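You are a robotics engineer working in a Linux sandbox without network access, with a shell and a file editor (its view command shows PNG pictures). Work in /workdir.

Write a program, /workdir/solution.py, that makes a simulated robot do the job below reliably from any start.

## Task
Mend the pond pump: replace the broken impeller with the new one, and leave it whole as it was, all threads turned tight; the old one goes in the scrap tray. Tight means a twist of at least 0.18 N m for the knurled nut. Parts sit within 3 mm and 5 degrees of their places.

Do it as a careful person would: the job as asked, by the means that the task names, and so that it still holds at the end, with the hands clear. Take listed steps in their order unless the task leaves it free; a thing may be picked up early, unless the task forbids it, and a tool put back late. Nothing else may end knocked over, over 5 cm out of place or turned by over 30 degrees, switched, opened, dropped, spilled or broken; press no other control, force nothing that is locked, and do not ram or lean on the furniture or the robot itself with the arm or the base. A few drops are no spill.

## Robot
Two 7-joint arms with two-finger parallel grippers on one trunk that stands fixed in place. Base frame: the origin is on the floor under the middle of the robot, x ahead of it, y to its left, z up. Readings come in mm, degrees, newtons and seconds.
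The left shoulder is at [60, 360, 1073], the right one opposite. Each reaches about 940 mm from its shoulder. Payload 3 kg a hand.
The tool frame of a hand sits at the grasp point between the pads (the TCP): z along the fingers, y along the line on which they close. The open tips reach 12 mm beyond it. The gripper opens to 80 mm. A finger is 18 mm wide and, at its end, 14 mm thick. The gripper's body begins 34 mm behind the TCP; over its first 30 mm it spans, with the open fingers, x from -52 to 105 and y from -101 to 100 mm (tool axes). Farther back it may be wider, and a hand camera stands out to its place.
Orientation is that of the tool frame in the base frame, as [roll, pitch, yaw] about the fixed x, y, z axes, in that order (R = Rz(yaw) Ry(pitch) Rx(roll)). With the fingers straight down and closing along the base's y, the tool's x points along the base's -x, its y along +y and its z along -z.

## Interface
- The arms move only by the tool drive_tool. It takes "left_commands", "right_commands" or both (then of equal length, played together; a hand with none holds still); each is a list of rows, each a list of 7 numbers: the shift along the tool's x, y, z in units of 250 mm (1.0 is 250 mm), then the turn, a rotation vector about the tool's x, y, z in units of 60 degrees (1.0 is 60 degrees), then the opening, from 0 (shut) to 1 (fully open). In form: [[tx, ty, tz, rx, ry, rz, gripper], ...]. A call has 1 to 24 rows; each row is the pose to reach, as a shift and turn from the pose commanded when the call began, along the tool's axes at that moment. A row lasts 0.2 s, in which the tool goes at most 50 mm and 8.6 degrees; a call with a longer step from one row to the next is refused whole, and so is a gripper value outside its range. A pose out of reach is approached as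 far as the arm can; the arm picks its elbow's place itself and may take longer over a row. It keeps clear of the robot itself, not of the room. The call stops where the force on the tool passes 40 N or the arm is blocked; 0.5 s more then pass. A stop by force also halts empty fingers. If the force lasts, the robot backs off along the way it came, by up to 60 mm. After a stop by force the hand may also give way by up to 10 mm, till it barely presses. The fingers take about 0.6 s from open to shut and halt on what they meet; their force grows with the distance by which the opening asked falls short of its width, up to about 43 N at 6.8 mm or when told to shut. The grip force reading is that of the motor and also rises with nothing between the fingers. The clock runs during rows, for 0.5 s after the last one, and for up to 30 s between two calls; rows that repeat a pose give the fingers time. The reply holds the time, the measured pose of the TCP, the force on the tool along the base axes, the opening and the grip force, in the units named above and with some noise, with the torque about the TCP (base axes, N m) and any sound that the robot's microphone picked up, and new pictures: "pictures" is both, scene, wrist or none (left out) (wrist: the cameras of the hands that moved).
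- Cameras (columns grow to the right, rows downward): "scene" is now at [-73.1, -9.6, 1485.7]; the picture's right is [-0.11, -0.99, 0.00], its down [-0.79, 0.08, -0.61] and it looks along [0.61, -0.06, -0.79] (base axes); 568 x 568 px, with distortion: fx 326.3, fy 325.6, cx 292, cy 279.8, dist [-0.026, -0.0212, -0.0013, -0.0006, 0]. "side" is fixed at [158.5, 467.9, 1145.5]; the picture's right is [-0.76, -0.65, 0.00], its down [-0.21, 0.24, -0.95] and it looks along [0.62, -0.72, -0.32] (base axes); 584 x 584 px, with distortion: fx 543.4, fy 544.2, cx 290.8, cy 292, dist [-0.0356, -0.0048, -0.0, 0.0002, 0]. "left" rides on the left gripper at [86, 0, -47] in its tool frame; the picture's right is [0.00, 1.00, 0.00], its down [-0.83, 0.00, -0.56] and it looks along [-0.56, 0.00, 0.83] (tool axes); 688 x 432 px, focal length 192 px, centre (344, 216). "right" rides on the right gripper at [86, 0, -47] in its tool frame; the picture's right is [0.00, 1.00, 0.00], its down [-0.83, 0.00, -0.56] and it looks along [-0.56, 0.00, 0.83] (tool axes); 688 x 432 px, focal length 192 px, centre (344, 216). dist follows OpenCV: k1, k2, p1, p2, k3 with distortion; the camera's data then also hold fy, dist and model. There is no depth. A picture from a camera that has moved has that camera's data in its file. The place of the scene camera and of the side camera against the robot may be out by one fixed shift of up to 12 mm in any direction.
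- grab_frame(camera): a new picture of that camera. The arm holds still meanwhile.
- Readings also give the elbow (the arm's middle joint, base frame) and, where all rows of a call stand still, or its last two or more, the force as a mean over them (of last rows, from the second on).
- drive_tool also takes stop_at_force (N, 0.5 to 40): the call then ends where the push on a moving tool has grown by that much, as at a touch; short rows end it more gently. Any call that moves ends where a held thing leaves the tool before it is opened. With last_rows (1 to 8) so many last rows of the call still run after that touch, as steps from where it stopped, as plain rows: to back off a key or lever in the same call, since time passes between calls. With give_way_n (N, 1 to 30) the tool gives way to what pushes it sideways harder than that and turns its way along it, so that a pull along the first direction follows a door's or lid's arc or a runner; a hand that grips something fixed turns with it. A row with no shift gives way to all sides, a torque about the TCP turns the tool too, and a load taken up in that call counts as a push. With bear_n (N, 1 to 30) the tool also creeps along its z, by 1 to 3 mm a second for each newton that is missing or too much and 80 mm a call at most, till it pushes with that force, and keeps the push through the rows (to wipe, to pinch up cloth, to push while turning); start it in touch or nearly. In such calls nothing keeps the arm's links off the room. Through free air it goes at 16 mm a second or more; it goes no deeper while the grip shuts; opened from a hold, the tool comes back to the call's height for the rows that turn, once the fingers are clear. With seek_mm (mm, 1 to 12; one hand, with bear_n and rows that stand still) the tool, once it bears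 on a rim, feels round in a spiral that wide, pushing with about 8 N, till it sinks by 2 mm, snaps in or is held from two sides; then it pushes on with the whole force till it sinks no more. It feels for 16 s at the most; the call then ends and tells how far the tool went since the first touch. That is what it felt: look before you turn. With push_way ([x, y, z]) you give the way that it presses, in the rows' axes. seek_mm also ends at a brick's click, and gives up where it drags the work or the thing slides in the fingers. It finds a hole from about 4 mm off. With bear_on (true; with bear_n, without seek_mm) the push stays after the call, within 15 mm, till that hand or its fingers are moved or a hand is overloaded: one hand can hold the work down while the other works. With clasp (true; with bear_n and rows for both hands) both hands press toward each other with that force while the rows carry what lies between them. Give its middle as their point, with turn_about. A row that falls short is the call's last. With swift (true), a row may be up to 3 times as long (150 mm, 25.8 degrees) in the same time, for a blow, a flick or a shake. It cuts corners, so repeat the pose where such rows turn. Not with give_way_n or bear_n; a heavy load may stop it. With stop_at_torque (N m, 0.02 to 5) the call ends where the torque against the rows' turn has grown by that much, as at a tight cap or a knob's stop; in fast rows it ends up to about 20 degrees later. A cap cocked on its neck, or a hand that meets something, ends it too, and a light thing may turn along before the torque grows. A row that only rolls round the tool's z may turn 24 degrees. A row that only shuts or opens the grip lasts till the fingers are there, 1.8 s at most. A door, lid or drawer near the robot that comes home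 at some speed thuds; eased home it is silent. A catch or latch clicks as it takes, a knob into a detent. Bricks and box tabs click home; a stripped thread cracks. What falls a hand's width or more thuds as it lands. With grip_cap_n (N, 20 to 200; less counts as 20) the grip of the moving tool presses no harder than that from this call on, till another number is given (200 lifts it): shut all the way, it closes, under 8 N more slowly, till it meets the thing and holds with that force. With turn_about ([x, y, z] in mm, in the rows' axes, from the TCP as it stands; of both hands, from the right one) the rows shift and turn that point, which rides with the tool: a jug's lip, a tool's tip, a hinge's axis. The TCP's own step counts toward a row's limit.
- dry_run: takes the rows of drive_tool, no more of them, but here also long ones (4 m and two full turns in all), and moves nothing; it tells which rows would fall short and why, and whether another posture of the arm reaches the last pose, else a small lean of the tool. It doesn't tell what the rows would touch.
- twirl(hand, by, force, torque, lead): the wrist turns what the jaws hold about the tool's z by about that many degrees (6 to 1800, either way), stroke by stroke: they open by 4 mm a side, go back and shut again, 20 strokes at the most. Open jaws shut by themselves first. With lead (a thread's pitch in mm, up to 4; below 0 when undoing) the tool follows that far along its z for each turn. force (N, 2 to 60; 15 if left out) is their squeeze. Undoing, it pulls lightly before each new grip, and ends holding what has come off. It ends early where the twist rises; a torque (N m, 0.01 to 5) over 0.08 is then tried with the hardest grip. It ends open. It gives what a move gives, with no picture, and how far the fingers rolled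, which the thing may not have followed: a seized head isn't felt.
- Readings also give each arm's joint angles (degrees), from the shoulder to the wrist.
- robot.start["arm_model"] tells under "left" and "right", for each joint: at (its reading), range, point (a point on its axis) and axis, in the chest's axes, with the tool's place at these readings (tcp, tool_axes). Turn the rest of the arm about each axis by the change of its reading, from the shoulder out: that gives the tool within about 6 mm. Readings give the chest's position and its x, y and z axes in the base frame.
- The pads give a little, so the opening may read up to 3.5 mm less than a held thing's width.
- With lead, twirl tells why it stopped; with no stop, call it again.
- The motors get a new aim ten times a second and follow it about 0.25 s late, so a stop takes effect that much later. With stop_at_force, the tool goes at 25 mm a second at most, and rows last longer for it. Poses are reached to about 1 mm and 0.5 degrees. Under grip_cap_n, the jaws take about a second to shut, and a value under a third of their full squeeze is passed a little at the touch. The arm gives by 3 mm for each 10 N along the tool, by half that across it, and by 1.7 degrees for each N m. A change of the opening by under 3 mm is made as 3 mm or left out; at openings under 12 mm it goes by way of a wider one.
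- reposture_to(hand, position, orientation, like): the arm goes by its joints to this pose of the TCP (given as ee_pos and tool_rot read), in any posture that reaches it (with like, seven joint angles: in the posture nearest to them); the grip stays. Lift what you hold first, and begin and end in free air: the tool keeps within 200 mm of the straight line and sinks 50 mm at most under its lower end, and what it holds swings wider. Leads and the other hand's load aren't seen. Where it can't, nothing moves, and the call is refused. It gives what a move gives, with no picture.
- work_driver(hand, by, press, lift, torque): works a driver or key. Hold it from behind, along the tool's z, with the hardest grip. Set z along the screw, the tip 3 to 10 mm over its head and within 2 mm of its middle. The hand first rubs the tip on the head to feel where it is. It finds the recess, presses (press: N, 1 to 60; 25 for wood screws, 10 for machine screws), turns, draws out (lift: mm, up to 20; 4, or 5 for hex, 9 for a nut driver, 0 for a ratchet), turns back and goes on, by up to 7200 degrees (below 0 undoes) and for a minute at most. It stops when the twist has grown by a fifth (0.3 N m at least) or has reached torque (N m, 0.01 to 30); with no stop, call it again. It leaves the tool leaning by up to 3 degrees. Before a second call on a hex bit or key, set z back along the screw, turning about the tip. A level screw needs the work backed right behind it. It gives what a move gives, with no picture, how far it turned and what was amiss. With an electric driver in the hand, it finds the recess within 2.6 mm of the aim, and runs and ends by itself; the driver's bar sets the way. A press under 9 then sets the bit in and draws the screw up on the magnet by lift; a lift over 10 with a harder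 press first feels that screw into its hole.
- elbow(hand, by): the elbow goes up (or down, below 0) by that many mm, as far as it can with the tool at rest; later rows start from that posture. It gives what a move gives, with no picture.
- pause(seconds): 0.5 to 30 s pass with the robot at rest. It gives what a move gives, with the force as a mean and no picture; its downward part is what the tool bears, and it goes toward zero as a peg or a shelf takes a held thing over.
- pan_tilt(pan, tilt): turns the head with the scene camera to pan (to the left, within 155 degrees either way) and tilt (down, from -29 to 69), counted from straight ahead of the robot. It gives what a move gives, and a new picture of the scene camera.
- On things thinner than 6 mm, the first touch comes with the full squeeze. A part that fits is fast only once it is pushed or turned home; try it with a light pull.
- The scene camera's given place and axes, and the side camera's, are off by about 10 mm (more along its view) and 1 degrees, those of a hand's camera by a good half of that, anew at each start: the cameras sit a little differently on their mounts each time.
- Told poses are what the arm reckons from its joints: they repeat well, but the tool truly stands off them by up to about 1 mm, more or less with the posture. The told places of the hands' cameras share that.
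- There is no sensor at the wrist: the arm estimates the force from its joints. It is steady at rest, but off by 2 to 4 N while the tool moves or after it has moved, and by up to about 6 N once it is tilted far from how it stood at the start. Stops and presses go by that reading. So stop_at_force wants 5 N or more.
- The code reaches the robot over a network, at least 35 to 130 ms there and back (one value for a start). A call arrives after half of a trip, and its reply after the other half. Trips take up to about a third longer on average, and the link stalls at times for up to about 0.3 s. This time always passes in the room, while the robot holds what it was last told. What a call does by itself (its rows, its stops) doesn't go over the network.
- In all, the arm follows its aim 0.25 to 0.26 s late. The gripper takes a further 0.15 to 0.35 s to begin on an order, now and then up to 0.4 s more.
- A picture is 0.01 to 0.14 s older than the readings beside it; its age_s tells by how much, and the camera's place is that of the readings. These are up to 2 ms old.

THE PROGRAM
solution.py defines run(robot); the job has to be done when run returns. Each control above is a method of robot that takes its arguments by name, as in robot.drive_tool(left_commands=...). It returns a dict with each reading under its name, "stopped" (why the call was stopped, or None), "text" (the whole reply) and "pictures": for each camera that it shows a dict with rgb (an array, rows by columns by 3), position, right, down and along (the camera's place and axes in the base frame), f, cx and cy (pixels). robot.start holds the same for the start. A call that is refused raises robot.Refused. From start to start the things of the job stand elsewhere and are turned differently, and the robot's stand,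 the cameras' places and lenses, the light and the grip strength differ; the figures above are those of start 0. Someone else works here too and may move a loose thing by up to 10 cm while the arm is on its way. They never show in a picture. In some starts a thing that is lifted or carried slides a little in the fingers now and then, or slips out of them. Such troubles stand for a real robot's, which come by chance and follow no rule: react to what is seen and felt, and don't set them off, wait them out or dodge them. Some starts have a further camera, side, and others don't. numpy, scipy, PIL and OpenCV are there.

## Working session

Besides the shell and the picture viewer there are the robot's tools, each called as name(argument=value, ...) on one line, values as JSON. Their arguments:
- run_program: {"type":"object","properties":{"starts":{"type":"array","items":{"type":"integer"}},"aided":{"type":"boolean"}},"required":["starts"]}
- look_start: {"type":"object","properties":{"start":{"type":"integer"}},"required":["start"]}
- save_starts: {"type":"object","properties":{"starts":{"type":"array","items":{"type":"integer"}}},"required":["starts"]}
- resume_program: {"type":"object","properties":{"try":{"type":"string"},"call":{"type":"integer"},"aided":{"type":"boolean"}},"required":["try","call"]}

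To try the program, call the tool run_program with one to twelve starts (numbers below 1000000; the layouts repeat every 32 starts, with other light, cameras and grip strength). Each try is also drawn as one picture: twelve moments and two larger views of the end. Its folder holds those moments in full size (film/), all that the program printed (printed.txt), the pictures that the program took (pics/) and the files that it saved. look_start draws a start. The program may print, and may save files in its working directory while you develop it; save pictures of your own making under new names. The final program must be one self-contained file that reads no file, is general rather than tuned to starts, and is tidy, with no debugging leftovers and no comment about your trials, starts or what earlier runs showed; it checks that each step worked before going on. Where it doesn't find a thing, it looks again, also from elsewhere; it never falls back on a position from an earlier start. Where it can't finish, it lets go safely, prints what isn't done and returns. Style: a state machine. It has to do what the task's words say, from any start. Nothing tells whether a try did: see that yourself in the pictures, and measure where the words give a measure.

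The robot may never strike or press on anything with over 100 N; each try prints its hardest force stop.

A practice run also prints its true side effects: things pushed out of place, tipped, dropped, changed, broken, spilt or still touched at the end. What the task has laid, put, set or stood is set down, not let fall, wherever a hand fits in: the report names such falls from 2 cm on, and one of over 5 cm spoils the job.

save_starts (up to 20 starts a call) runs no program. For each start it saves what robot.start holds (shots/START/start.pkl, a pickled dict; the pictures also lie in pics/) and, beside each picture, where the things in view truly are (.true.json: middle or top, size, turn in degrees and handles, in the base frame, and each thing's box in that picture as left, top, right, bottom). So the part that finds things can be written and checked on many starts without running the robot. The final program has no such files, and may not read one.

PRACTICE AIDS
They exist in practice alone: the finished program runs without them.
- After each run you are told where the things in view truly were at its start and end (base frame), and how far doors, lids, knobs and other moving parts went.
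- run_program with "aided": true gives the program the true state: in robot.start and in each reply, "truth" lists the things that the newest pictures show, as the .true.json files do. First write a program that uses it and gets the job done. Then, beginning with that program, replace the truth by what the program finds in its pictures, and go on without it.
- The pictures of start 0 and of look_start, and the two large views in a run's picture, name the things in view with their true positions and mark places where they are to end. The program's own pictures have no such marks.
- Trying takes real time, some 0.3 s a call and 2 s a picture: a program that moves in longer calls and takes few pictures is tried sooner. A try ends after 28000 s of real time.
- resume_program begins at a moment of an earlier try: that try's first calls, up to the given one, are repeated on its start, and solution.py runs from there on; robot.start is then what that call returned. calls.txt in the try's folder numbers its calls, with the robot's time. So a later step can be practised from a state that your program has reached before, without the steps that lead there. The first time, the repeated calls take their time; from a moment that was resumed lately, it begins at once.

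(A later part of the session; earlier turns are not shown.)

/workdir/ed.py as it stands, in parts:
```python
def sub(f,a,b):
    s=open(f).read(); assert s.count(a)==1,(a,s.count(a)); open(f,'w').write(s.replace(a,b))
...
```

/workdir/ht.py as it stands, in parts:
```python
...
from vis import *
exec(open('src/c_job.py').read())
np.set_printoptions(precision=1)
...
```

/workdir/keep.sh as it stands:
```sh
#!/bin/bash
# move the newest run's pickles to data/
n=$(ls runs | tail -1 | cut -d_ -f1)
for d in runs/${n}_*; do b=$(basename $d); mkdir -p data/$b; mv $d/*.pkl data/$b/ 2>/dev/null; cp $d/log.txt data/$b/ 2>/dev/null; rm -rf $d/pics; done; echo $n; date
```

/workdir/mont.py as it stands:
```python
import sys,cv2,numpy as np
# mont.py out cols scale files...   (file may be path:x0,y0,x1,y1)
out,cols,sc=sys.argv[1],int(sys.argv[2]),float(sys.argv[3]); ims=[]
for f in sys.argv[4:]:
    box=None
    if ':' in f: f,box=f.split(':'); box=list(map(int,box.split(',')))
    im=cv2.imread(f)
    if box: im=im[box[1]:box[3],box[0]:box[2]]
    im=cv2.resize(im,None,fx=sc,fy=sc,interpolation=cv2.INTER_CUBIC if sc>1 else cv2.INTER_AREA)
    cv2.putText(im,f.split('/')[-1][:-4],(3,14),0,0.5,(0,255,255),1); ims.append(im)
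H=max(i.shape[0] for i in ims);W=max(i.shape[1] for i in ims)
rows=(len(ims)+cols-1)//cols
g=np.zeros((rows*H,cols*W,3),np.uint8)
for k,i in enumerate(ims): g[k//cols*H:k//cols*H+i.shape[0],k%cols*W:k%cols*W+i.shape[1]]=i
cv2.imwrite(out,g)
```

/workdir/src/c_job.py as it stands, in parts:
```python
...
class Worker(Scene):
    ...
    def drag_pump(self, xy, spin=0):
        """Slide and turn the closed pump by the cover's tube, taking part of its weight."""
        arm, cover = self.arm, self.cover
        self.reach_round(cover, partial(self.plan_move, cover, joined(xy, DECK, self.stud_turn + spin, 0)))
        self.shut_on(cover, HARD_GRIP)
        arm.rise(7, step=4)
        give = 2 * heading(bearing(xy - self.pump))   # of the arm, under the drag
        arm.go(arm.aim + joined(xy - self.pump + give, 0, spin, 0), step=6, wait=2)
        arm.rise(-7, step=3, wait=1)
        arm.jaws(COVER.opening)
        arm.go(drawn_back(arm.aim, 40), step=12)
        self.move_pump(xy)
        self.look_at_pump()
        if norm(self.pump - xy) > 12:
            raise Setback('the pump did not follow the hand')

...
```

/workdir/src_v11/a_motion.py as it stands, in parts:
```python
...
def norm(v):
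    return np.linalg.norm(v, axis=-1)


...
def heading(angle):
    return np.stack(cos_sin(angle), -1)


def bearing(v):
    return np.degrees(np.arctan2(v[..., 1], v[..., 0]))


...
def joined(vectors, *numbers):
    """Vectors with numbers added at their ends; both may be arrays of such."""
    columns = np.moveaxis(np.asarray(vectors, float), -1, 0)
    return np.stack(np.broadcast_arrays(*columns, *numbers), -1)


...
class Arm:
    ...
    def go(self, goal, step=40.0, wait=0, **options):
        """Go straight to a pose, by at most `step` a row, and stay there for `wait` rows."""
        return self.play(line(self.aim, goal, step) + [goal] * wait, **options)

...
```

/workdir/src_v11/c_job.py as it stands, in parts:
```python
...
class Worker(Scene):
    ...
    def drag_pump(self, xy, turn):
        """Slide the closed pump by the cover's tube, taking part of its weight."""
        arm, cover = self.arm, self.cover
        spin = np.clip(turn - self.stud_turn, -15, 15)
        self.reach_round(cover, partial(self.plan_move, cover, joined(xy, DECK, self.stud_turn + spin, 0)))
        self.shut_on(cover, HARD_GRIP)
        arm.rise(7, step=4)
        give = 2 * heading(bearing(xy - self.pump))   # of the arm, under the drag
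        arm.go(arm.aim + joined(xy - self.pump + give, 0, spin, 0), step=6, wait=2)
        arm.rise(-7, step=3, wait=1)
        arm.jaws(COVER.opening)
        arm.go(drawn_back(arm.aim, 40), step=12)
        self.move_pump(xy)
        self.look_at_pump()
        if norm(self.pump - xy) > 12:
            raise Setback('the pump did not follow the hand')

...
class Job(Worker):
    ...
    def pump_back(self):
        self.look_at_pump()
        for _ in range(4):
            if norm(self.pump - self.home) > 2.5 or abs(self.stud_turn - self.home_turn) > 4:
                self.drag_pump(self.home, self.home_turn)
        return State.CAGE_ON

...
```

```bash
cd /workdir && ./keep.sh; grep -h "drag_pump \|shut_on\|= look_at_pump\|=====\|^!!" data/047_start6006/log.txt | sed 's/  */ /g' | cut -c1-130
```

```text
047
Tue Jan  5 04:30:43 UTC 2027
===== pump_back after call 0
 = look_at_pump [719.5 -84.1] 1.6
5 1082s r <module>.pump_back.drag_pump.shut_on.jaws [719.2 -84.5 834. 31.7 -8.1] F [-0.3 -0.2 -0.7] T 0.07 g 29.1
7 1087s r <module>.pump_back.drag_pump [799.5 -50.6 834.6 26. -7.6] F [ -4.6 -0.4 -10. ] T -0.23 g 29.0
10 1093s r <module>.pump_back.drag_pump [797.1 -51.8 873.3 26.1 -8. ] F [ 0.3 -0.8 -1.8] T -0.13 g 43.9
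 = look_at_pump [800.2 -50.3] -1.8
===== pump_back after call 11
 = look_at_pump [800.1 -50.3] -1.8
16 1103s r <module>.pump_back.drag_pump.shut_on.jaws [800.5 -50.3 834.2 28.4 -8. ] F [ 2.3 -0.2 -0.3] T -0.02 g 29.2
18 1106s r <module>.pump_back.drag_pump [798.4 -50.3 834.5 21.3 -7.5] F [ 2.1 -2. -11.5] T -0.19 g 28.4
21 1110s r <module>.pump_back.drag_pump [794.4 -50.6 873. 21.3 -7.6] F [ 1.4 -0.9 -2.6] T -0.19 g 44.4
 = look_at_pump [798.9 -49.6] -2.6
26 1119s r <module>.pump_back.drag_pump.shut_on.jaws [798.5 -49.8 834.1 27.5 -8.1] F [ 1.7 -2.7 -0.3] T -0.1 g 29.1
28 1122s r <module>.pump_back.drag_pump [800.7 -48.7 834.7 15.2 -7.6] F [ -2.4 1.4 -10.4] T -0.08 g 28.4
31 1126s r <module>.pump_back.drag_pump [797.4 -51.2 872.6 15.1 -7.8] F [ 0.2 0.8 -1.6] T -0.11 g 44.4
 = look_at_pump [802.1 -48.3] -7.4
36 1135s r <module>.pump_back.drag_pump.shut_on.jaws [802.2 -48.6 834. 22.8 -7.9] F [ 0. 0.4 -1.3] T 0.14 g 29.2
38 1137s r <module>.pump_back.drag_pump [799. -51. 833.8 18.5 -7.6] F [ 6.7 4.1 -11.9] T 0.1 g 29.0
41 1141s r <module>.pump_back.drag_pump [793.7 -53.3 873.9 18.3 -7.9] F [ 2.1 -0.4 -1.1] T -0.08 g 44.0
 = look_at_pump [799.2 -50.5] -9.4
===== pump_back after call 42
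 = look_at_pump [799.2 -50.8] -10.6
47 1154s r <module>.pump_back.drag_pump.shut_on.jaws [799.8 -51.1 833.9 139.3 12.1] F [-1.3 -1.1 0. ] T -0.03 g 29.7
49 1156s r <module>.pump_back.drag_pump [801.5 -49.8 834.3 155.1 11.9] F [ 1. -4.3 -12.7] T 0.18 g 29.5
52 1161s r <module>.pump_back.drag_pump [793.5 -45.2 872.8 155.2 12.1] F [ 1. -0.4 -0.9] T -0.14 g 43.5
 = look_at_pump [801.8 -49.7] -0.6
57 1172s r <module>.pump_back.drag_pump.shut_on.jaws [800.9 -50.4 833.7 29.2 -8.1] F [ 0.6 -0.8 -0.5] T 0.1 g 29.2
59 1174s r <module>.pump_back.drag_pump [797.5 -50.6 833.9 40.8 -8. ] F [ 0.8 -3. -16.6] T 0.01 g 29.3
62 1178s r <module>.pump_back.drag_pump [794.4 -54.1 873.1 41. -8. ] F [ 1. -0.6 -2.2] T -0.01 g 44.3
 = look_at_pump [799.1 -49. ] 10.0
67 1188s r <module>.pump_back.drag_pump.shut_on.jaws [799. -49.3 834.1 39.9 -8.1] F [-0.3 0.2 -0.9] T -0.27 g 29.2
69 1190s r <module>.pump_back.drag_pump [801.9 -51.1 834.7 25.8 -7.8] F [ -1.5 2.4 -16.1] T -0.13 g 28.4
72 1194s r <module>.pump_back.drag_pump [797.3 -53.3 873.7 25.8 -8. ] F [ 0.7 1. -2.2] T -0.34 g 44.4
 = look_at_pump [803. -50.6] 2.0
77 1204s r <module>.pump_back.drag_pump.shut_on.jaws [802.5 -50.7 833.9 -27.9 -11.8] F [ 1.4 -0.2 -0.2] T -0.19 g 29.7
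79 1206s r <module>.pump_back.drag_pump [797.6 -49.1 834. -15.2 -11.7] F [ -1. 1.4 -17.7] T -0.1 g 29.7
82 1210s r <module>.pump_back.drag_pump [789.9 -47.4 872.2 -15.2 -11.8] F [ 0.5 -0.8 -0.7] T -0.02 g 43.6
 = look_at_pump [799.1 -49.5] 10.8
87 1220s r <module>.pump_back.drag_pump.shut_on.jaws [799.3 -49.5 833.4 40.5 -8.1] F [ 1.9 0.4 -0.1] T 0.11 g 29.1
89 1223s r <module>.pump_back.drag_pump [801.9 -50.6 834.2 20.9 -7.8] F [ 1.7 2.2 -16.6] T -0.09 g 28.4
92 1227s r <module>.pump_back.drag_pump [796.6 -52. 873. 20.7 -7.9] F [ 0. 0.5 -0.3] T -0.17 g 44.4
 = look_at_pump [802.6 -50.1] -1.8
===== pump_back after call 93
 = look_at_pump [802.3 -50. ] -2.4
!! Not done: press the cage on
```

```bash
cd /workdir && cp src_v11/c_job.py src/c_job.py && python3 - <<'EOF'
from ed import *
f='src/c_job.py'
sub(f,'''        spin = np.clip(turn - self.stud_turn, -15, 15)
''','''        shift, spin = xy - self.pump, np.clip(turn - self.stud_turn, -15, 15)
        shift += shift / max(norm(shift) / 2, 3.5)   # the pump lags a little behind the hand
        spin += np.clip(spin, -4, 4)
''')
sub(f,'''        give = 2 * heading(bearing(xy - self.pump))   # of the arm, under the drag
        arm.go(arm.aim + joined(xy - self.pump + give, 0, spin, 0), step=6, wait=2)
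''','''        arm.go(arm.aim + joined(shift, 0, spin, 0), step=6, wait=2)
''')
sub(f,"abs(self.stud_turn - self.home_turn) > 4:","abs(self.stud_turn - self.home_turn) > 3.5:")
EOF
python3 mkres.py 046_start6006 70 PUMP_BACK DONE "j.pump_back(); j.home_turn -= 6; j.pump_back(); j.home_turn += 14; j.pump_back(); j.home_turn -= 8; j.home = j.home + (-3, 3); j.pump_back(); j.home = j.home - (-3, 3)"; grep -m1 "= calibrate" data/046_start6006/log.txt
```

```text
     = calibrate  [-1.95, 3.65, 8.04, 0.1, 0.01, -0.8] [800.2 -50.1]
```

resume_program(try="046_start6006", call=474)

```text
start 6006: the program ran to its end; ended at 1313 s after 122 calls; force stops 0; side effects: none; picture: runs/048_start6006/film.png
truly, at the start (base frame, mm): pump housing middle [809.0, -64.0, 783.0], turned -124.0 degrees; new impeller middle [902.0, 203.0, 786.0], turned 58.0 degrees; pump cover middle [800.0, -50.0, 826.0], turned -124.0 degrees; knurled nut middle [778.0, -4.0, 824.0], turned -124.0 degrees; strainer cage middle [800.0, -50.0, 840.0], turned -124.0 degrees; scrap tray top [814.0, -280.0, 744.0], turned -94.0 degrees
truly, at the end (base frame, mm): pump housing middle [807.0, -64.0, 783.0], turned -123.0 degrees; pump cover middle [799.0, -50.0, 826.0], turned -123.0 degrees; knurled nut middle [770.0, -93.0, 824.0], turned 107.0 degrees; knurled nut middle [849.0, -53.0, 824.0], turned 30.0 degrees; knurled nut middle [775.0, -5.0, 824.0], turned 165.0 degrees; strainer cage middle [798.0, -50.0, 840.0], turned -123.0 degrees; broken impeller middle [817.0, -283.0, 778.0], turned -118.0 degrees; scrap tray top [814.0, -280.0, 744.0], turned -94.0 degrees
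The pump is mended.
```

```bash
cd /workdir && ./keep.sh; grep -h "drag_pump \|drag_pump.shut_on\|= look_at_pump\|=====\|^!!" data/048_start6006/log.txt | sed 's/  */ /g' | cut -c1-130
```

```text
048
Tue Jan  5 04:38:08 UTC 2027
===== pump_back after call 0
 = look_at_pump [719.6 -84.1] 1.6
5 1082s r <module>.pump_back.drag_pump.shut_on.jaws [719.9 -84.1 834.3 31.5 -8. ] F [-0.9 -0.6 -0.9] T 0.22 g 29.1
7 1087s r <module>.pump_back.drag_pump [800.4 -50.6 835. 22.5 -7.5] F [ -5.8 -3.2 -10.6] T 0.13 g 28.8
10 1092s r <module>.pump_back.drag_pump [796.7 -51.2 873.4 22.1 -7.8] F [ 1.1 -0.6 -1.8] T -0.1 g 44.4
 = look_at_pump [801.8 -51.9] -2.2
===== pump_back after call 11
 = look_at_pump [801.7 -52. ] -1.8
16 1104s r <module>.pump_back.drag_pump.shut_on.jaws [801.3 -51.9 834.3 148.2 15.9] F [ 2.1 1. -1.8] T 0.26 g 29.7
18 1107s r <module>.pump_back.drag_pump [799. -51.6 834.6 136.4 15.8] F [ -3.8 -3.3 -11.7] T 0.09 g 29.7
21 1112s r <module>.pump_back.drag_pump [792. -42.7 872.7 136.3 15.8] F [ 0.3 0.2 -1.7] T -0.28 g 43.7
 = look_at_pump [798.2 -51.6] -10.8
26 1124s r <module>.pump_back.drag_pump.shut_on.jaws [799. -51.5 834.2 139.3 11.9] F [ 0.8 0.9 -0.5] T 0.23 g 29.7
28 1126s r <module>.pump_back.drag_pump [799.9 -52.4 834.4 140.9 11.8] F [ -2.5 -3.6 -10.4] T 0.02 g 29.7
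31 1131s r <module>.pump_back.drag_pump [794.5 -45. 872.6 141. 11.8] F [ 1.4 -0.5 -0.8] T 0.06 g 43.7
 = look_at_pump [800.5 -52.3] -7.0
===== pump_back after call 32
 = look_at_pump [799.6 -52.3] -9.6
37 1144s r <module>.pump_back.drag_pump.shut_on.jaws [800. -52.5 833.9 140.3 11.8] F [ 2.7 1.7 -0.5] T -0.09 g 29.7
39 1147s r <module>.pump_back.drag_pump [800.6 -50.6 834. 158.4 11.7] F [ -1.1 -1. -16.3] T -0.1 g 29.6
42 1152s r <module>.pump_back.drag_pump [792.5 -47.2 872.6 158.4 11.8] F [ 0.7 -0.2 -1.5] T -0.22 g 43.6
 = look_at_pump [801.5 -50.4] 3.0
===== pump_back after call 43
 = look_at_pump [801.5 -50.6] 2.8
48 1167s r <module>.pump_back.drag_pump.shut_on.jaws [801.8 -50.3 834.2 152.8 11.9] F [ 2.5 1.9 -2.1] T -0.24 g 29.7
50 1170s r <module>.pump_back.drag_pump [795.2 -49.1 834.3 142.3 11.7] F [-3.7 -5. -8.4] T -0.07 g 29.7
53 1174s r <module>.pump_back.drag_pump [789.9 -41.1 872.8 142.2 11.8] F [ 1.5 0.1 -2.3] T -0.14 g 43.7
 = look_at_pump [795. -49.1] -5.2
58 1187s r <module>.pump_back.drag_pump.shut_on.jaws [795.2 -49.2 834.1 144.7 11.7] F [-1. -0.7 0.7] T 0.12 g 29.7
60 1189s r <module>.pump_back.drag_pump [797.1 -49.9 834.3 147.5 11.5] F [ -5.1 -5.5 -10. ] T 0.06 g 29.7
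63 1194s r <module>.pump_back.drag_pump [790.8 -42.9 872.8 147.7 11.6] F [ 2.2 0.4 -2.7] T -0.17 g 43.7
 = look_at_pump [797.2 -49.6] -2.2
68 1207s r <module>.pump_back.drag_pump.shut_on.jaws [797.3 -49.7 833.8 147.8 11.7] F [ 2.6 3.3 -1.6] T 0.1 g 29.7
70 1209s r <module>.pump_back.drag_pump [795.6 -49.2 833.8 144.7 11.5] F [ -3.3 -2.1 -10.6] T -0.09 g 29.7
73 1214s r <module>.pump_back.drag_pump [790.3 -42.4 873. 144.6 11.7] F [ 1.9 -1.5 -2.5] T -0.16 g 43.7
 = look_at_pump [795.7 -49.3] -4.6
78 1226s r <module>.pump_back.drag_pump.shut_on.jaws [795.4 -49. 833. 145.2 11.9] F [ 2.1 0.8 -2.4] T 0.01 g 29.7
80 1228s r <module>.pump_back.drag_pump [796.5 -49.6 833.4 146.6 11.7] F [-2.4 -5. -9.6] T -0.16 g 29.7
83 1233s r <module>.pump_back.drag_pump [790. -41.9 872.3 146.7 11.8] F [ 0.4 0.8 -0.5] T -0.05 g 43.7
 = look_at_pump [796.9 -49.8] -2.8
===== pump_back after call 84
 = look_at_pump [796.1 -50.6] -3.6
89 1246s r pump_back.drag_pump.shut_on.jaws [797.3 -50. 833.7 26.3 -8.2] F [ 0.4 -0.3 0.1] T 0.23 g 29.1
91 1248s r pump_back.drag_pump [799. -49.5 833.9 25.9 -7.6] F [-4.7 -3. -8.2] T 0.12 g 29.0
94 1252s r pump_back.drag_pump [797.2 -51.7 873.3 25.7 -7.8] F [-0.1 -0.1 -1.6] T -0.18 g 43.9
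 = look_at_pump [798.4 -49.7] -3.0
===== cage_on after call 95
 = look_at_pump [799.2 -49.8] -2.8
!! The pump is mended.
```

```bash
cd /workdir && python3 - <<'EOF'
from ed import *
sub('src/c_job.py',"shift += shift / max(norm(shift) / 2, 3.5) ","shift += 2 * shift / max(norm(shift), 4) ")
EOF
cat src/[a-c]_*.py > solution.py; cp solution.py final_v12.py; cp -r src src_v12; awk 'length>120{print FILENAME": "FNR}' solution.py; diff solution.py final_v11.py; ./ff.sh 0 32 0 | tail -1; grep -n "open(\|pickle\|truth\|import \|print(" solution.py
```

```text
1417,1419c1417
<         shift, spin = xy - self.pump, np.clip(turn - self.stud_turn, -15, 15)
<         shift += 2 * shift / max(norm(shift), 4)   # the pump lags a little behind the hand
<         spin += np.clip(spin, -4, 4)
---
>         spin = np.clip(turn - self.stud_turn, -15, 15)
1423c1421,1422
<         arm.go(arm.aim + joined(shift, 0, spin, 0), step=6, wait=2)
---
>         give = 2 * heading(bearing(xy - self.pump))   # of the arm, under the drag
>         arm.go(arm.aim + joined(xy - self.pump + give, 0, spin, 0), step=6, wait=2)
1705c1704
<             if norm(self.pump - self.home) > 2.5 or abs(self.stud_turn - self.home_turn) > 3.5:
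---
>             if norm(self.pump - self.home) > 2.5 or abs(self.stud_turn - self.home_turn) > 4:
32 OK
5:from dataclasses import dataclass, replace
6:from enum import Enum
7:from functools import partial
8:from itertools import product
10:import cv2
11:import numpy as np
12:from scipy import ndimage
13:from scipy.spatial.transform import Rotation
1556:                print(f'Trying to {state.value}: {setback}.')
1559:        print('Not done: ' + '; '.join(s.value for s in undone) if undone else 'The pump is mended.')
1578:            print(f'Withdrawing: {setback}.')
```

run_program(starts=[7009,7011,7012,7014,7015,7017,7018,7020,7021,7023,7028,7030])

```text
start 7009: the program ran to its end; ended at 962 s after 474 calls; force stops 0; side effects: none; picture: runs/049_start7009/film.png
truly, at the start (base frame, mm): pump housing middle [662.0, 134.0, 783.0], turned -85.0 degrees; new impeller middle [717.0, 352.0, 774.0], turned -152.0 degrees; pump cover middle [647.0, 140.0, 826.0], turned -85.0 degrees; knurled nut middle [601.0, 162.0, 824.0], turned -85.0 degrees; strainer cage middle [647.0, 140.0, 840.0], turned -85.0 degrees; scrap tray top [798.0, -65.0, 744.0], turned -87.0 degrees; parts board middle [767.0, 464.0, 753.0], turned -87.0 degrees
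truly, at the end (base frame, mm): pump housing middle [662.0, 135.0, 783.0], turned -85.0 degrees; new impeller middle [647.0, 140.0, 796.0], turned -152.0 degrees; pump cover middle [647.0, 140.0, 826.0], turned -85.0 degrees; knurled nut middle [651.0, 90.0, 824.0], turned -162.0 degrees; knurled nut middle [600.0, 162.0, 824.0], turned -168.0 degrees; strainer cage middle [647.0, 140.0, 840.0], turned -82.0 degrees; broken impeller middle [802.0, -66.0, 778.0], turned -84.0 degrees; scrap tray top [798.0, -65.0, 744.0], turned -87.0 degrees
The pump is mended.

start 7011: the program ran to its end; ended at 1066 s after 520 calls; force stops 0; side effects: none; picture: runs/049_start7011/film.png
truly, at the start (base frame, mm): pump housing middle [772.0, -51.0, 783.0], turned -60.0 degrees; new impeller middle [845.0, 107.0, 774.0], turned -157.0 degrees; pump cover middle [756.0, -52.0, 826.0], turned -60.0 degrees; knurled nut middle [781.0, -8.0, 824.0], turned -60.0 degrees; knurled nut middle [705.0, -52.0, 824.0], turned -60.0 degrees; strainer cage middle [756.0, -52.0, 840.0], turned -60.0 degrees; scrap tray top [807.0, -290.0, 744.0], turned -100.0 degrees; scrap tray middle [807.0, -290.0, 755.0], turned -100.0 degrees; parts board middle [900.0, 232.0, 753.0], turned -100.0 degrees
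truly, at the end (base frame, mm): pump housing middle [772.0, -50.0, 783.0], turned -59.0 degrees; new impeller middle [755.0, -52.0, 796.0], turned -156.0 degrees; pump cover middle [756.0, -52.0, 826.0], turned -59.0 degrees; knurled nut middle [780.0, -7.0, 824.0], turned -161.0 degrees; knurled nut middle [704.0, -52.0, 824.0], turned 115.0 degrees; strainer cage middle [755.0, -52.0, 840.0], turned -60.0 degrees; broken impeller middle [811.0, -292.0, 778.0], turned -60.0 degrees; scrap tray top [807.0, -290.0, 744.0], turned -100.0 degrees
The pump is mended.

start 7012: the program ran to its end; ended at 964 s after 488 calls; force stops 0; side effects: none; picture: runs/049_start7012/film.png
truly, at the start (base frame, mm): pump housing middle [777.0, 194.0, 783.0], turned -104.0 degrees; new impeller middle [658.0, 482.0, 774.0], turned 48.0 degrees; pump cover middle [764.0, 204.0, 826.0], turned -104.0 degrees; knurled nut middle [752.0, 155.0, 824.0], turned -104.0 degrees; knurled nut middle [728.0, 240.0, 824.0], turned -104.0 degrees; strainer cage middle [764.0, 204.0, 840.0], turned -104.0 degrees; scrap tray top [852.0, -64.0, 744.0], turned -83.0 degrees; scrap tray middle [852.0, -64.0, 755.0], turned -83.0 degrees
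truly, at the end (base frame, mm): pump housing middle [776.0, 193.0, 783.0], turned -105.0 degrees; new impeller middle [764.0, 204.0, 796.0], turned 47.0 degrees; pump cover middle [764.0, 204.0, 826.0], turned -105.0 degrees; knurled nut middle [751.0, 155.0, 824.0], turned 150.0 degrees; knurled nut middle [727.0, 240.0, 824.0], turned -158.0 degrees; strainer cage middle [764.0, 204.0, 840.0], turned -105.0 degrees; broken impeller middle [855.0, -69.0, 778.0], turned -104.0 degrees; scrap tray top [852.0, -64.0, 744.0], turned -83.0 degrees
The pump is mended.

start 7014: the program ran to its end; ended at 931 s after 468 calls; force stops 0; side effects: none; picture: runs/049_start7014/film.png
truly, at the start (base frame, mm): pump housing middle [756.0, -44.0, 783.0], turned -92.0 degrees; new impeller middle [580.0, 115.0, 774.0], turned -51.0 degrees; pump cover middle [742.0, -36.0, 826.0], turned -92.0 degrees; knurled nut middle [786.0, -12.0, 824.0], turned -92.0 degrees; knurled nut middle [698.0, -9.0, 824.0], turned -92.0 degrees; strainer cage middle [742.0, -36.0, 840.0], turned -92.0 degrees; scrap tray top [725.0, -369.0, 744.0], turned -100.0 degrees; scrap tray middle [725.0, -369.0, 755.0], turned -100.0 degrees; parts board middle [814.0, 154.0, 753.0], turned -100.0 degrees
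truly, at the end (base frame, mm): pump housing middle [754.0, -45.0, 783.0], turned -91.0 degrees; new impeller middle [740.0, -38.0, 796.0], turned -49.0 degrees; pump cover middle [740.0, -37.0, 826.0], turned -91.0 degrees; knurled nut middle [784.0, -13.0, 824.0], turned 165.0 degrees; knurled nut middle [696.0, -12.0, 824.0], turned -165.0 degrees; strainer cage middle [740.0, -38.0, 840.0], turned -91.0 degrees; broken impeller middle [727.0, -370.0, 778.0], turned -92.0 degrees; scrap tray top [725.0, -369.0, 744.0], turned -100.0 degrees
The pump is mended.

start 7015: the program ran to its end; ended at 1221 s after 540 calls; force stops 0; side effects: none; picture: runs/049_start7015/film.png
truly, at the start (base frame, mm): pump housing middle [774.0, -35.0, 783.0], turned -65.0 degrees; new impeller middle [759.0, 314.0, 774.0], turned 90.0 degrees; pump cover middle [757.0, -34.0, 826.0], turned -65.0 degrees; knurled nut middle [707.0, -30.0, 824.0], turned -65.0 degrees; strainer cage middle [757.0, -34.0, 840.0], turned -65.0 degrees; scrap tray top [798.0, -246.0, 744.0], turned -94.0 degrees; scrap tray middle [798.0, -246.0, 755.0], turned -94.0 degrees; parts board middle [832.0, 283.0, 753.0], turned -94.0 degrees
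truly, at the end (base frame, mm): pump housing middle [772.0, -36.0, 783.0], turned -65.0 degrees; new impeller middle [756.0, -36.0, 796.0], turned 89.0 degrees; pump cover middle [756.0, -36.0, 826.0], turned -65.0 degrees; knurled nut middle [705.0, -31.0, 824.0], turned -132.0 degrees; strainer cage middle [756.0, -36.0, 840.0], turned -65.0 degrees; broken impeller middle [802.0, -247.0, 778.0], turned -64.0 degrees; scrap tray top [798.0, -246.0, 744.0], turned -94.0 degrees
Trying to turn the nuts tight: the knurled nut slipped out of the fingers.
The pump is mended.

start 7017: the program ran to its end; ended at 1076 s after 502 calls; force stops 0; side effects: none; picture: runs/049_start7017/film.png
truly, at the start (base frame, mm): pump housing middle [782.0, 120.0, 783.0], turned -98.0 degrees; new impeller middle [882.0, 368.0, 774.0], turned -44.0 degrees; pump cover middle [768.0, 129.0, 826.0], turned -98.0 degrees; knurled nut middle [728.0, 160.0, 824.0], turned -98.0 degrees; strainer cage middle [768.0, 129.0, 840.0], turned -98.0 degrees; scrap tray top [818.0, -118.0, 744.0], turned -89.0 degrees; scrap tray middle [818.0, -118.0, 755.0], turned -89.0 degrees; parts board middle [804.0, 412.0, 753.0], turned -89.0 degrees
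truly, at the end (base frame, mm): pump housing middle [781.0, 121.0, 783.0], turned -97.0 degrees; new impeller middle [768.0, 130.0, 796.0], turned -42.0 degrees; pump cover middle [768.0, 130.0, 826.0], turned -97.0 degrees; knurled nut middle [762.0, 79.0, 824.0], turned 106.0 degrees; knurled nut middle [727.0, 161.0, 824.0], turned -138.0 degrees; strainer cage middle [768.0, 130.0, 840.0], turned -97.0 degrees; broken impeller middle [821.0, -121.0, 778.0], turned -99.0 degrees; scrap tray top [818.0, -118.0, 744.0], turned -89.0 degrees
Trying to undo the nuts: the knurled nut slipped out of the fingers.
The pump is mended.

start 7018: the program ran to its end; ended at 995 s after 491 calls; force stops 0; side effects: none; picture: runs/049_start7018/film.png
truly, at the start (base frame, mm): pump housing middle [697.0, 31.0, 783.0], turned -98.0 degrees; new impeller middle [735.0, 272.0, 774.0], turned -94.0 degrees; pump cover middle [684.0, 40.0, 826.0], turned -98.0 degrees; knurled nut middle [677.0, -10.0, 824.0], turned -98.0 degrees; knurled nut middle [644.0, 72.0, 824.0], turned -98.0 degrees; strainer cage middle [684.0, 40.0, 840.0], turned -98.0 degrees; scrap tray top [759.0, -237.0, 744.0], turned -90.0 degrees; parts board middle [704.0, 209.0, 753.0], turned -89.0 degrees; scrap tray middle [759.0, -237.0, 755.0], turned -90.0 degrees
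truly, at the end (base frame, mm): pump housing middle [697.0, 32.0, 783.0], turned -99.0 degrees; new impeller middle [683.0, 42.0, 796.0], turned -95.0 degrees; pump cover middle [684.0, 42.0, 826.0], turned -99.0 degrees; knurled nut middle [675.0, -9.0, 824.0], turned 143.0 degrees; knurled nut middle [731.0, 60.0, 824.0], turned 138.0 degrees; knurled nut middle [644.0, 74.0, 824.0], turned 167.0 degrees; strainer cage middle [683.0, 41.0, 840.0], turned -102.0 degrees; broken impeller middle [763.0, -240.0, 778.0], turned -98.0 degrees; scrap tray top [759.0, -237.0, 744.0], turned -90.0 degrees
The pump is mended.

start 7020: the program ran to its end; ended at 1018 s after 488 calls; force stops 0; side effects: none; picture: runs/049_start7020/film.png
truly, at the start (base frame, mm): pump housing middle [753.0, -103.0, 783.0], turned -104.0 degrees; new impeller middle [556.0, -71.0, 774.0], turned 60.0 degrees; pump cover middle [741.0, -93.0, 826.0], turned -104.0 degrees; knurled nut middle [704.0, -58.0, 824.0], turned -104.0 degrees; strainer cage middle [741.0, -93.0, 840.0], turned -104.0 degrees; scrap tray top [712.0, -401.0, 744.0], turned -100.0 degrees; scrap tray middle [712.0, -401.0, 755.0], turned -100.0 degrees; parts board middle [801.0, 121.0, 753.0], turned -100.0 degrees
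truly, at the end (base frame, mm): pump housing middle [754.0, -103.0, 783.0], turned -103.0 degrees; new impeller middle [741.0, -93.0, 796.0], turned 62.0 degrees; pump cover middle [741.0, -93.0, 826.0], turned -103.0 degrees; knurled nut middle [704.0, -58.0, 824.0], turned 62.0 degrees; strainer cage middle [741.0, -93.0, 840.0], turned -103.0 degrees; broken impeller middle [715.0, -404.0, 778.0], turned -104.0 degrees; scrap tray top [712.0, -401.0, 744.0], turned -100.0 degrees
Trying to turn the nuts tight: the knurled nut is not where it was.
The pump is mended.

start 7021: the program ran to its end; ended at 953 s after 479 calls; force stops 0; side effects: none; picture: runs/049_start7021/film.png
truly, at the start (base frame, mm): pump housing middle [726.0, 91.0, 783.0], turned -80.0 degrees; new impeller middle [707.0, 270.0, 774.0], turned -64.0 degrees; pump cover middle [710.0, 95.0, 826.0], turned -80.0 degrees; knurled nut middle [662.0, 112.0, 824.0], turned -80.0 degrees; strainer cage middle [710.0, 95.0, 840.0], turned -80.0 degrees; scrap tray top [849.0, -148.0, 744.0], turned -93.0 degrees; scrap tray middle [849.0, -148.0, 755.0], turned -93.0 degrees
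truly, at the end (base frame, mm): pump housing middle [724.0, 91.0, 783.0], turned -80.0 degrees; new impeller middle [709.0, 95.0, 796.0], turned -65.0 degrees; pump cover middle [709.0, 95.0, 826.0], turned -80.0 degrees; knurled nut middle [661.0, 112.0, 824.0], turned -92.0 degrees; strainer cage middle [709.0, 95.0, 840.0], turned -80.0 degrees; broken impeller middle [853.0, -148.0, 778.0], turned -79.0 degrees; scrap tray top [849.0, -148.0, 744.0], turned -93.0 degrees
The pump is mended.

start 7023: the program ran to its end; ended at 978 s after 474 calls; force stops 0; side effects: none; picture: runs/049_start7023/film.png
truly, at the start (base frame, mm): pump housing middle [693.0, 142.0, 783.0], turned -79.0 degrees; new impeller middle [659.0, 451.0, 774.0], turned 4.0 degrees; pump cover middle [677.0, 146.0, 826.0], turned -79.0 degrees; knurled nut middle [687.0, 96.0, 824.0], turned -79.0 degrees; knurled nut middle [715.0, 180.0, 824.0], turned -79.0 degrees; knurled nut middle [629.0, 163.0, 824.0], turned -79.0 degrees; strainer cage middle [677.0, 146.0, 840.0], turned -79.0 degrees; scrap tray top [768.0, -196.0, 744.0], turned -88.0 degrees; scrap tray middle [768.0, -196.0, 755.0], turned -88.0 degrees; parts board middle [636.0, 373.0, 753.0], turned -62.0 degrees
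truly, at the end (base frame, mm): pump housing middle [692.0, 143.0, 783.0], turned -79.0 degrees; new impeller middle [677.0, 147.0, 796.0], turned 3.0 degrees; pump cover middle [677.0, 146.0, 826.0], turned -79.0 degrees; knurled nut middle [685.0, 97.0, 824.0], turned -148.0 degrees; knurled nut middle [715.0, 180.0, 824.0], turned 121.0 degrees; knurled nut middle [628.0, 164.0, 824.0], turned -107.0 degrees; strainer cage middle [676.0, 147.0, 840.0], turned -79.0 degrees; broken impeller middle [773.0, -197.0, 778.0], turned -79.0 degrees; scrap tray top [768.0, -196.0, 744.0], turned -88.0 degrees; parts board middle [636.0, 373.0, 753.0], turned -62.0 degrees
The pump is mended.

start 7028: the program ran to its end; ended at 1045 s after 510 calls; force stops 0; side effects: none; picture: runs/049_start7028/film.png
truly, at the start (base frame, mm): pump housing middle [791.0, 48.0, 783.0], turned -158.0 degrees; new impeller middle [836.0, 356.0, 774.0], turned 127.0 degrees; pump cover middle [792.0, 64.0, 826.0], turned -158.0 degrees; knurled nut middle [745.0, 44.0, 824.0], turned -158.0 degrees; knurled nut middle [799.0, 114.0, 824.0], turned -158.0 degrees; strainer cage middle [792.0, 64.0, 840.0], turned -158.0 degrees; scrap tray top [799.0, -260.0, 744.0], turned -89.0 degrees; parts board middle [786.0, 270.0, 753.0], turned -89.0 degrees; scrap tray middle [799.0, -260.0, 755.0], turned -89.0 degrees
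truly, at the end (base frame, mm): pump housing middle [791.0, 49.0, 783.0], turned -157.0 degrees; new impeller middle [792.0, 66.0, 796.0], turned 126.0 degrees; pump cover middle [792.0, 65.0, 826.0], turned -158.0 degrees; knurled nut middle [745.0, 46.0, 824.0], turned -180.0 degrees; knurled nut middle [832.0, 34.0, 824.0], turned 122.0 degrees; knurled nut middle [798.0, 116.0, 824.0], turned 102.0 degrees; strainer cage middle [792.0, 65.0, 840.0], turned -157.0 degrees; broken impeller middle [802.0, -261.0, 778.0], turned -157.0 degrees; scrap tray top [799.0, -260.0, 744.0], turned -89.0 degrees
The pump is mended.

start 7030: the program ran to its end; ended at 1152 s after 537 calls; force stops 0; side effects: none; picture: runs/049_start7030/film.png
truly, at the start (base frame, mm): pump housing middle [809.0, -64.0, 783.0], turned -124.0 degrees; new impeller middle [902.0, 203.0, 786.0], turned 58.0 degrees; pump cover middle [800.0, -50.0, 826.0], turned -124.0 degrees; knurled nut middle [772.0, -92.0, 824.0], turned -124.0 degrees; knurled nut middle [778.0, -4.0, 824.0], turned -124.0 degrees; strainer cage middle [800.0, -50.0, 840.0], turned -124.0 degrees; scrap tray top [814.0, -280.0, 744.0], turned -94.0 degrees; parts board middle [883.0, 241.0, 753.0], turned -109.0 degrees; scrap tray middle [814.0, -280.0, 755.0], turned -94.0 degrees
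truly, at the end (base frame, mm): pump housing middle [809.0, -64.0, 783.0], turned -123.0 degrees; new impeller middle [800.0, -50.0, 796.0], turned 53.0 degrees; pump cover middle [801.0, -51.0, 826.0], turned -123.0 degrees; knurled nut middle [773.0, -93.0, 824.0], turned 154.0 degrees; knurled nut middle [777.0, -5.0, 824.0], turned -157.0 degrees; strainer cage middle [800.0, -50.0, 840.0], turned -122.0 degrees; broken impeller middle [816.0, -283.0, 778.0], turned -118.0 degrees; scrap tray top [814.0, -280.0, 744.0], turned -94.0 degrees
Trying to turn the nuts tight: the knurled nut is not where it was.
The pump is mended.
```

```bash
cd /workdir && cmp solution.py final_v12.py && cmp solution.py runs/049_start7030/solution.py && echo "same as the tried program"; grep -H . runs/049_*/printed.txt | sed 's#runs/049_start##; s#/printed.txt##'; grep -n -i "start [0-9]\|trial run\|debug\|todo" solution.py; python3 mont.py /tmp/ends.png 4 1.0 $(for d in runs/049_*; do echo $d/film.png:120,640,520,920; done)
```

```text
same as the tried program
7009:The pump is mended.
7011:The pump is mended.
7012:The pump is mended.
7014:The pump is mended.
7015:Trying to turn the nuts tight: the knurled nut slipped out of the fingers.
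7015:The pump is mended.
7017:Trying to undo the nuts: the knurled nut slipped out of the fingers.
7017:The pump is mended.
7018:The pump is mended.
7020:Trying to turn the nuts tight: the knurled nut is not where it was.
7020:The pump is mended.
7021:The pump is mended.
7023:The pump is mended.
7028:The pump is mended.
7030:Trying to turn the nuts tight: the knurled nut is not where it was.
7030:The pump is mended.
```

View /tmp/ends.png

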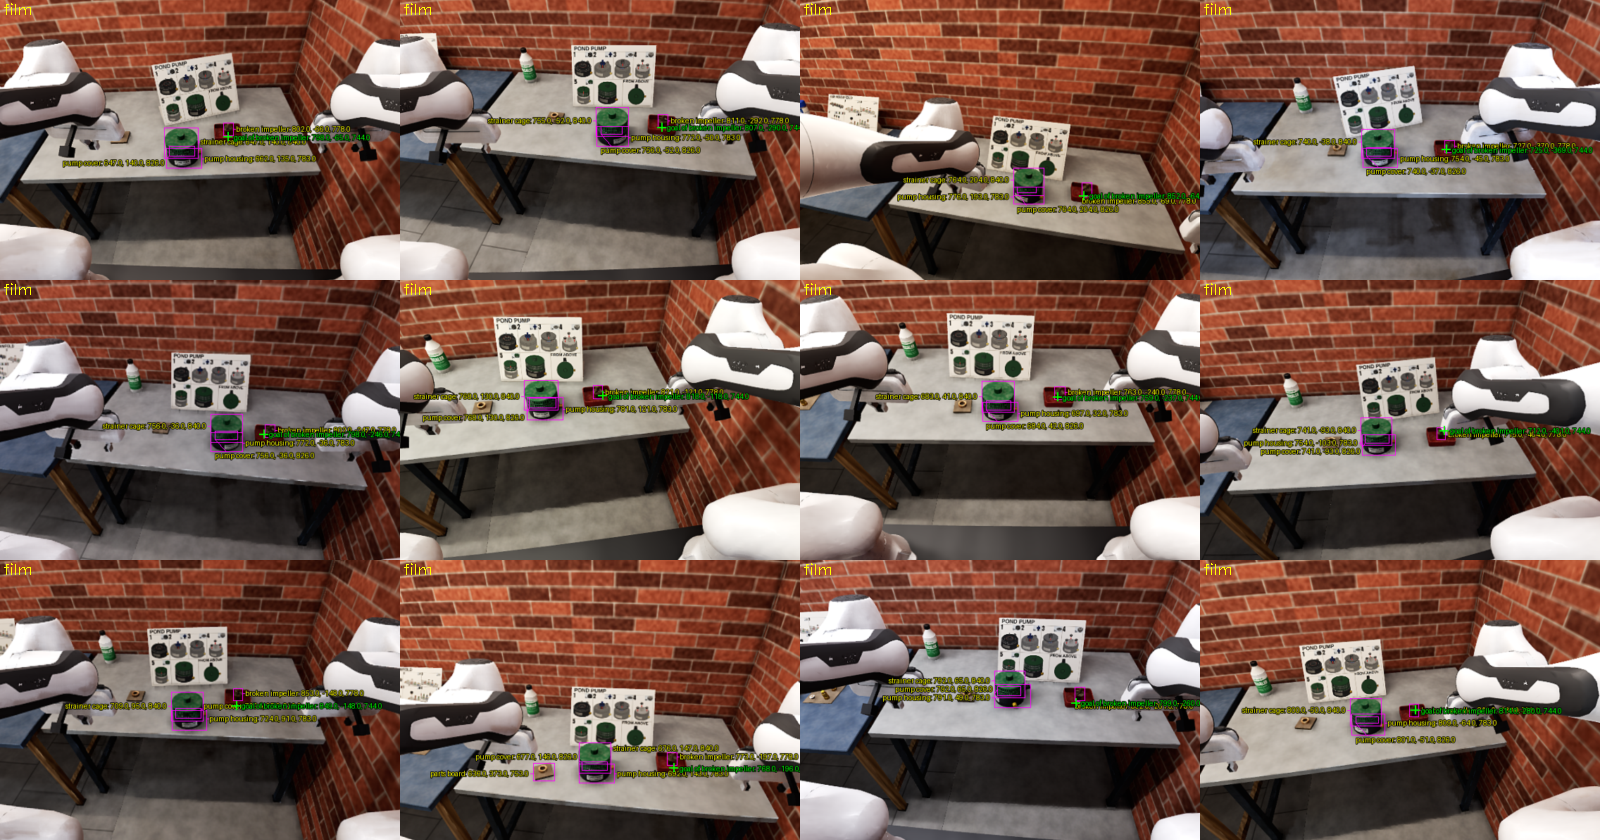

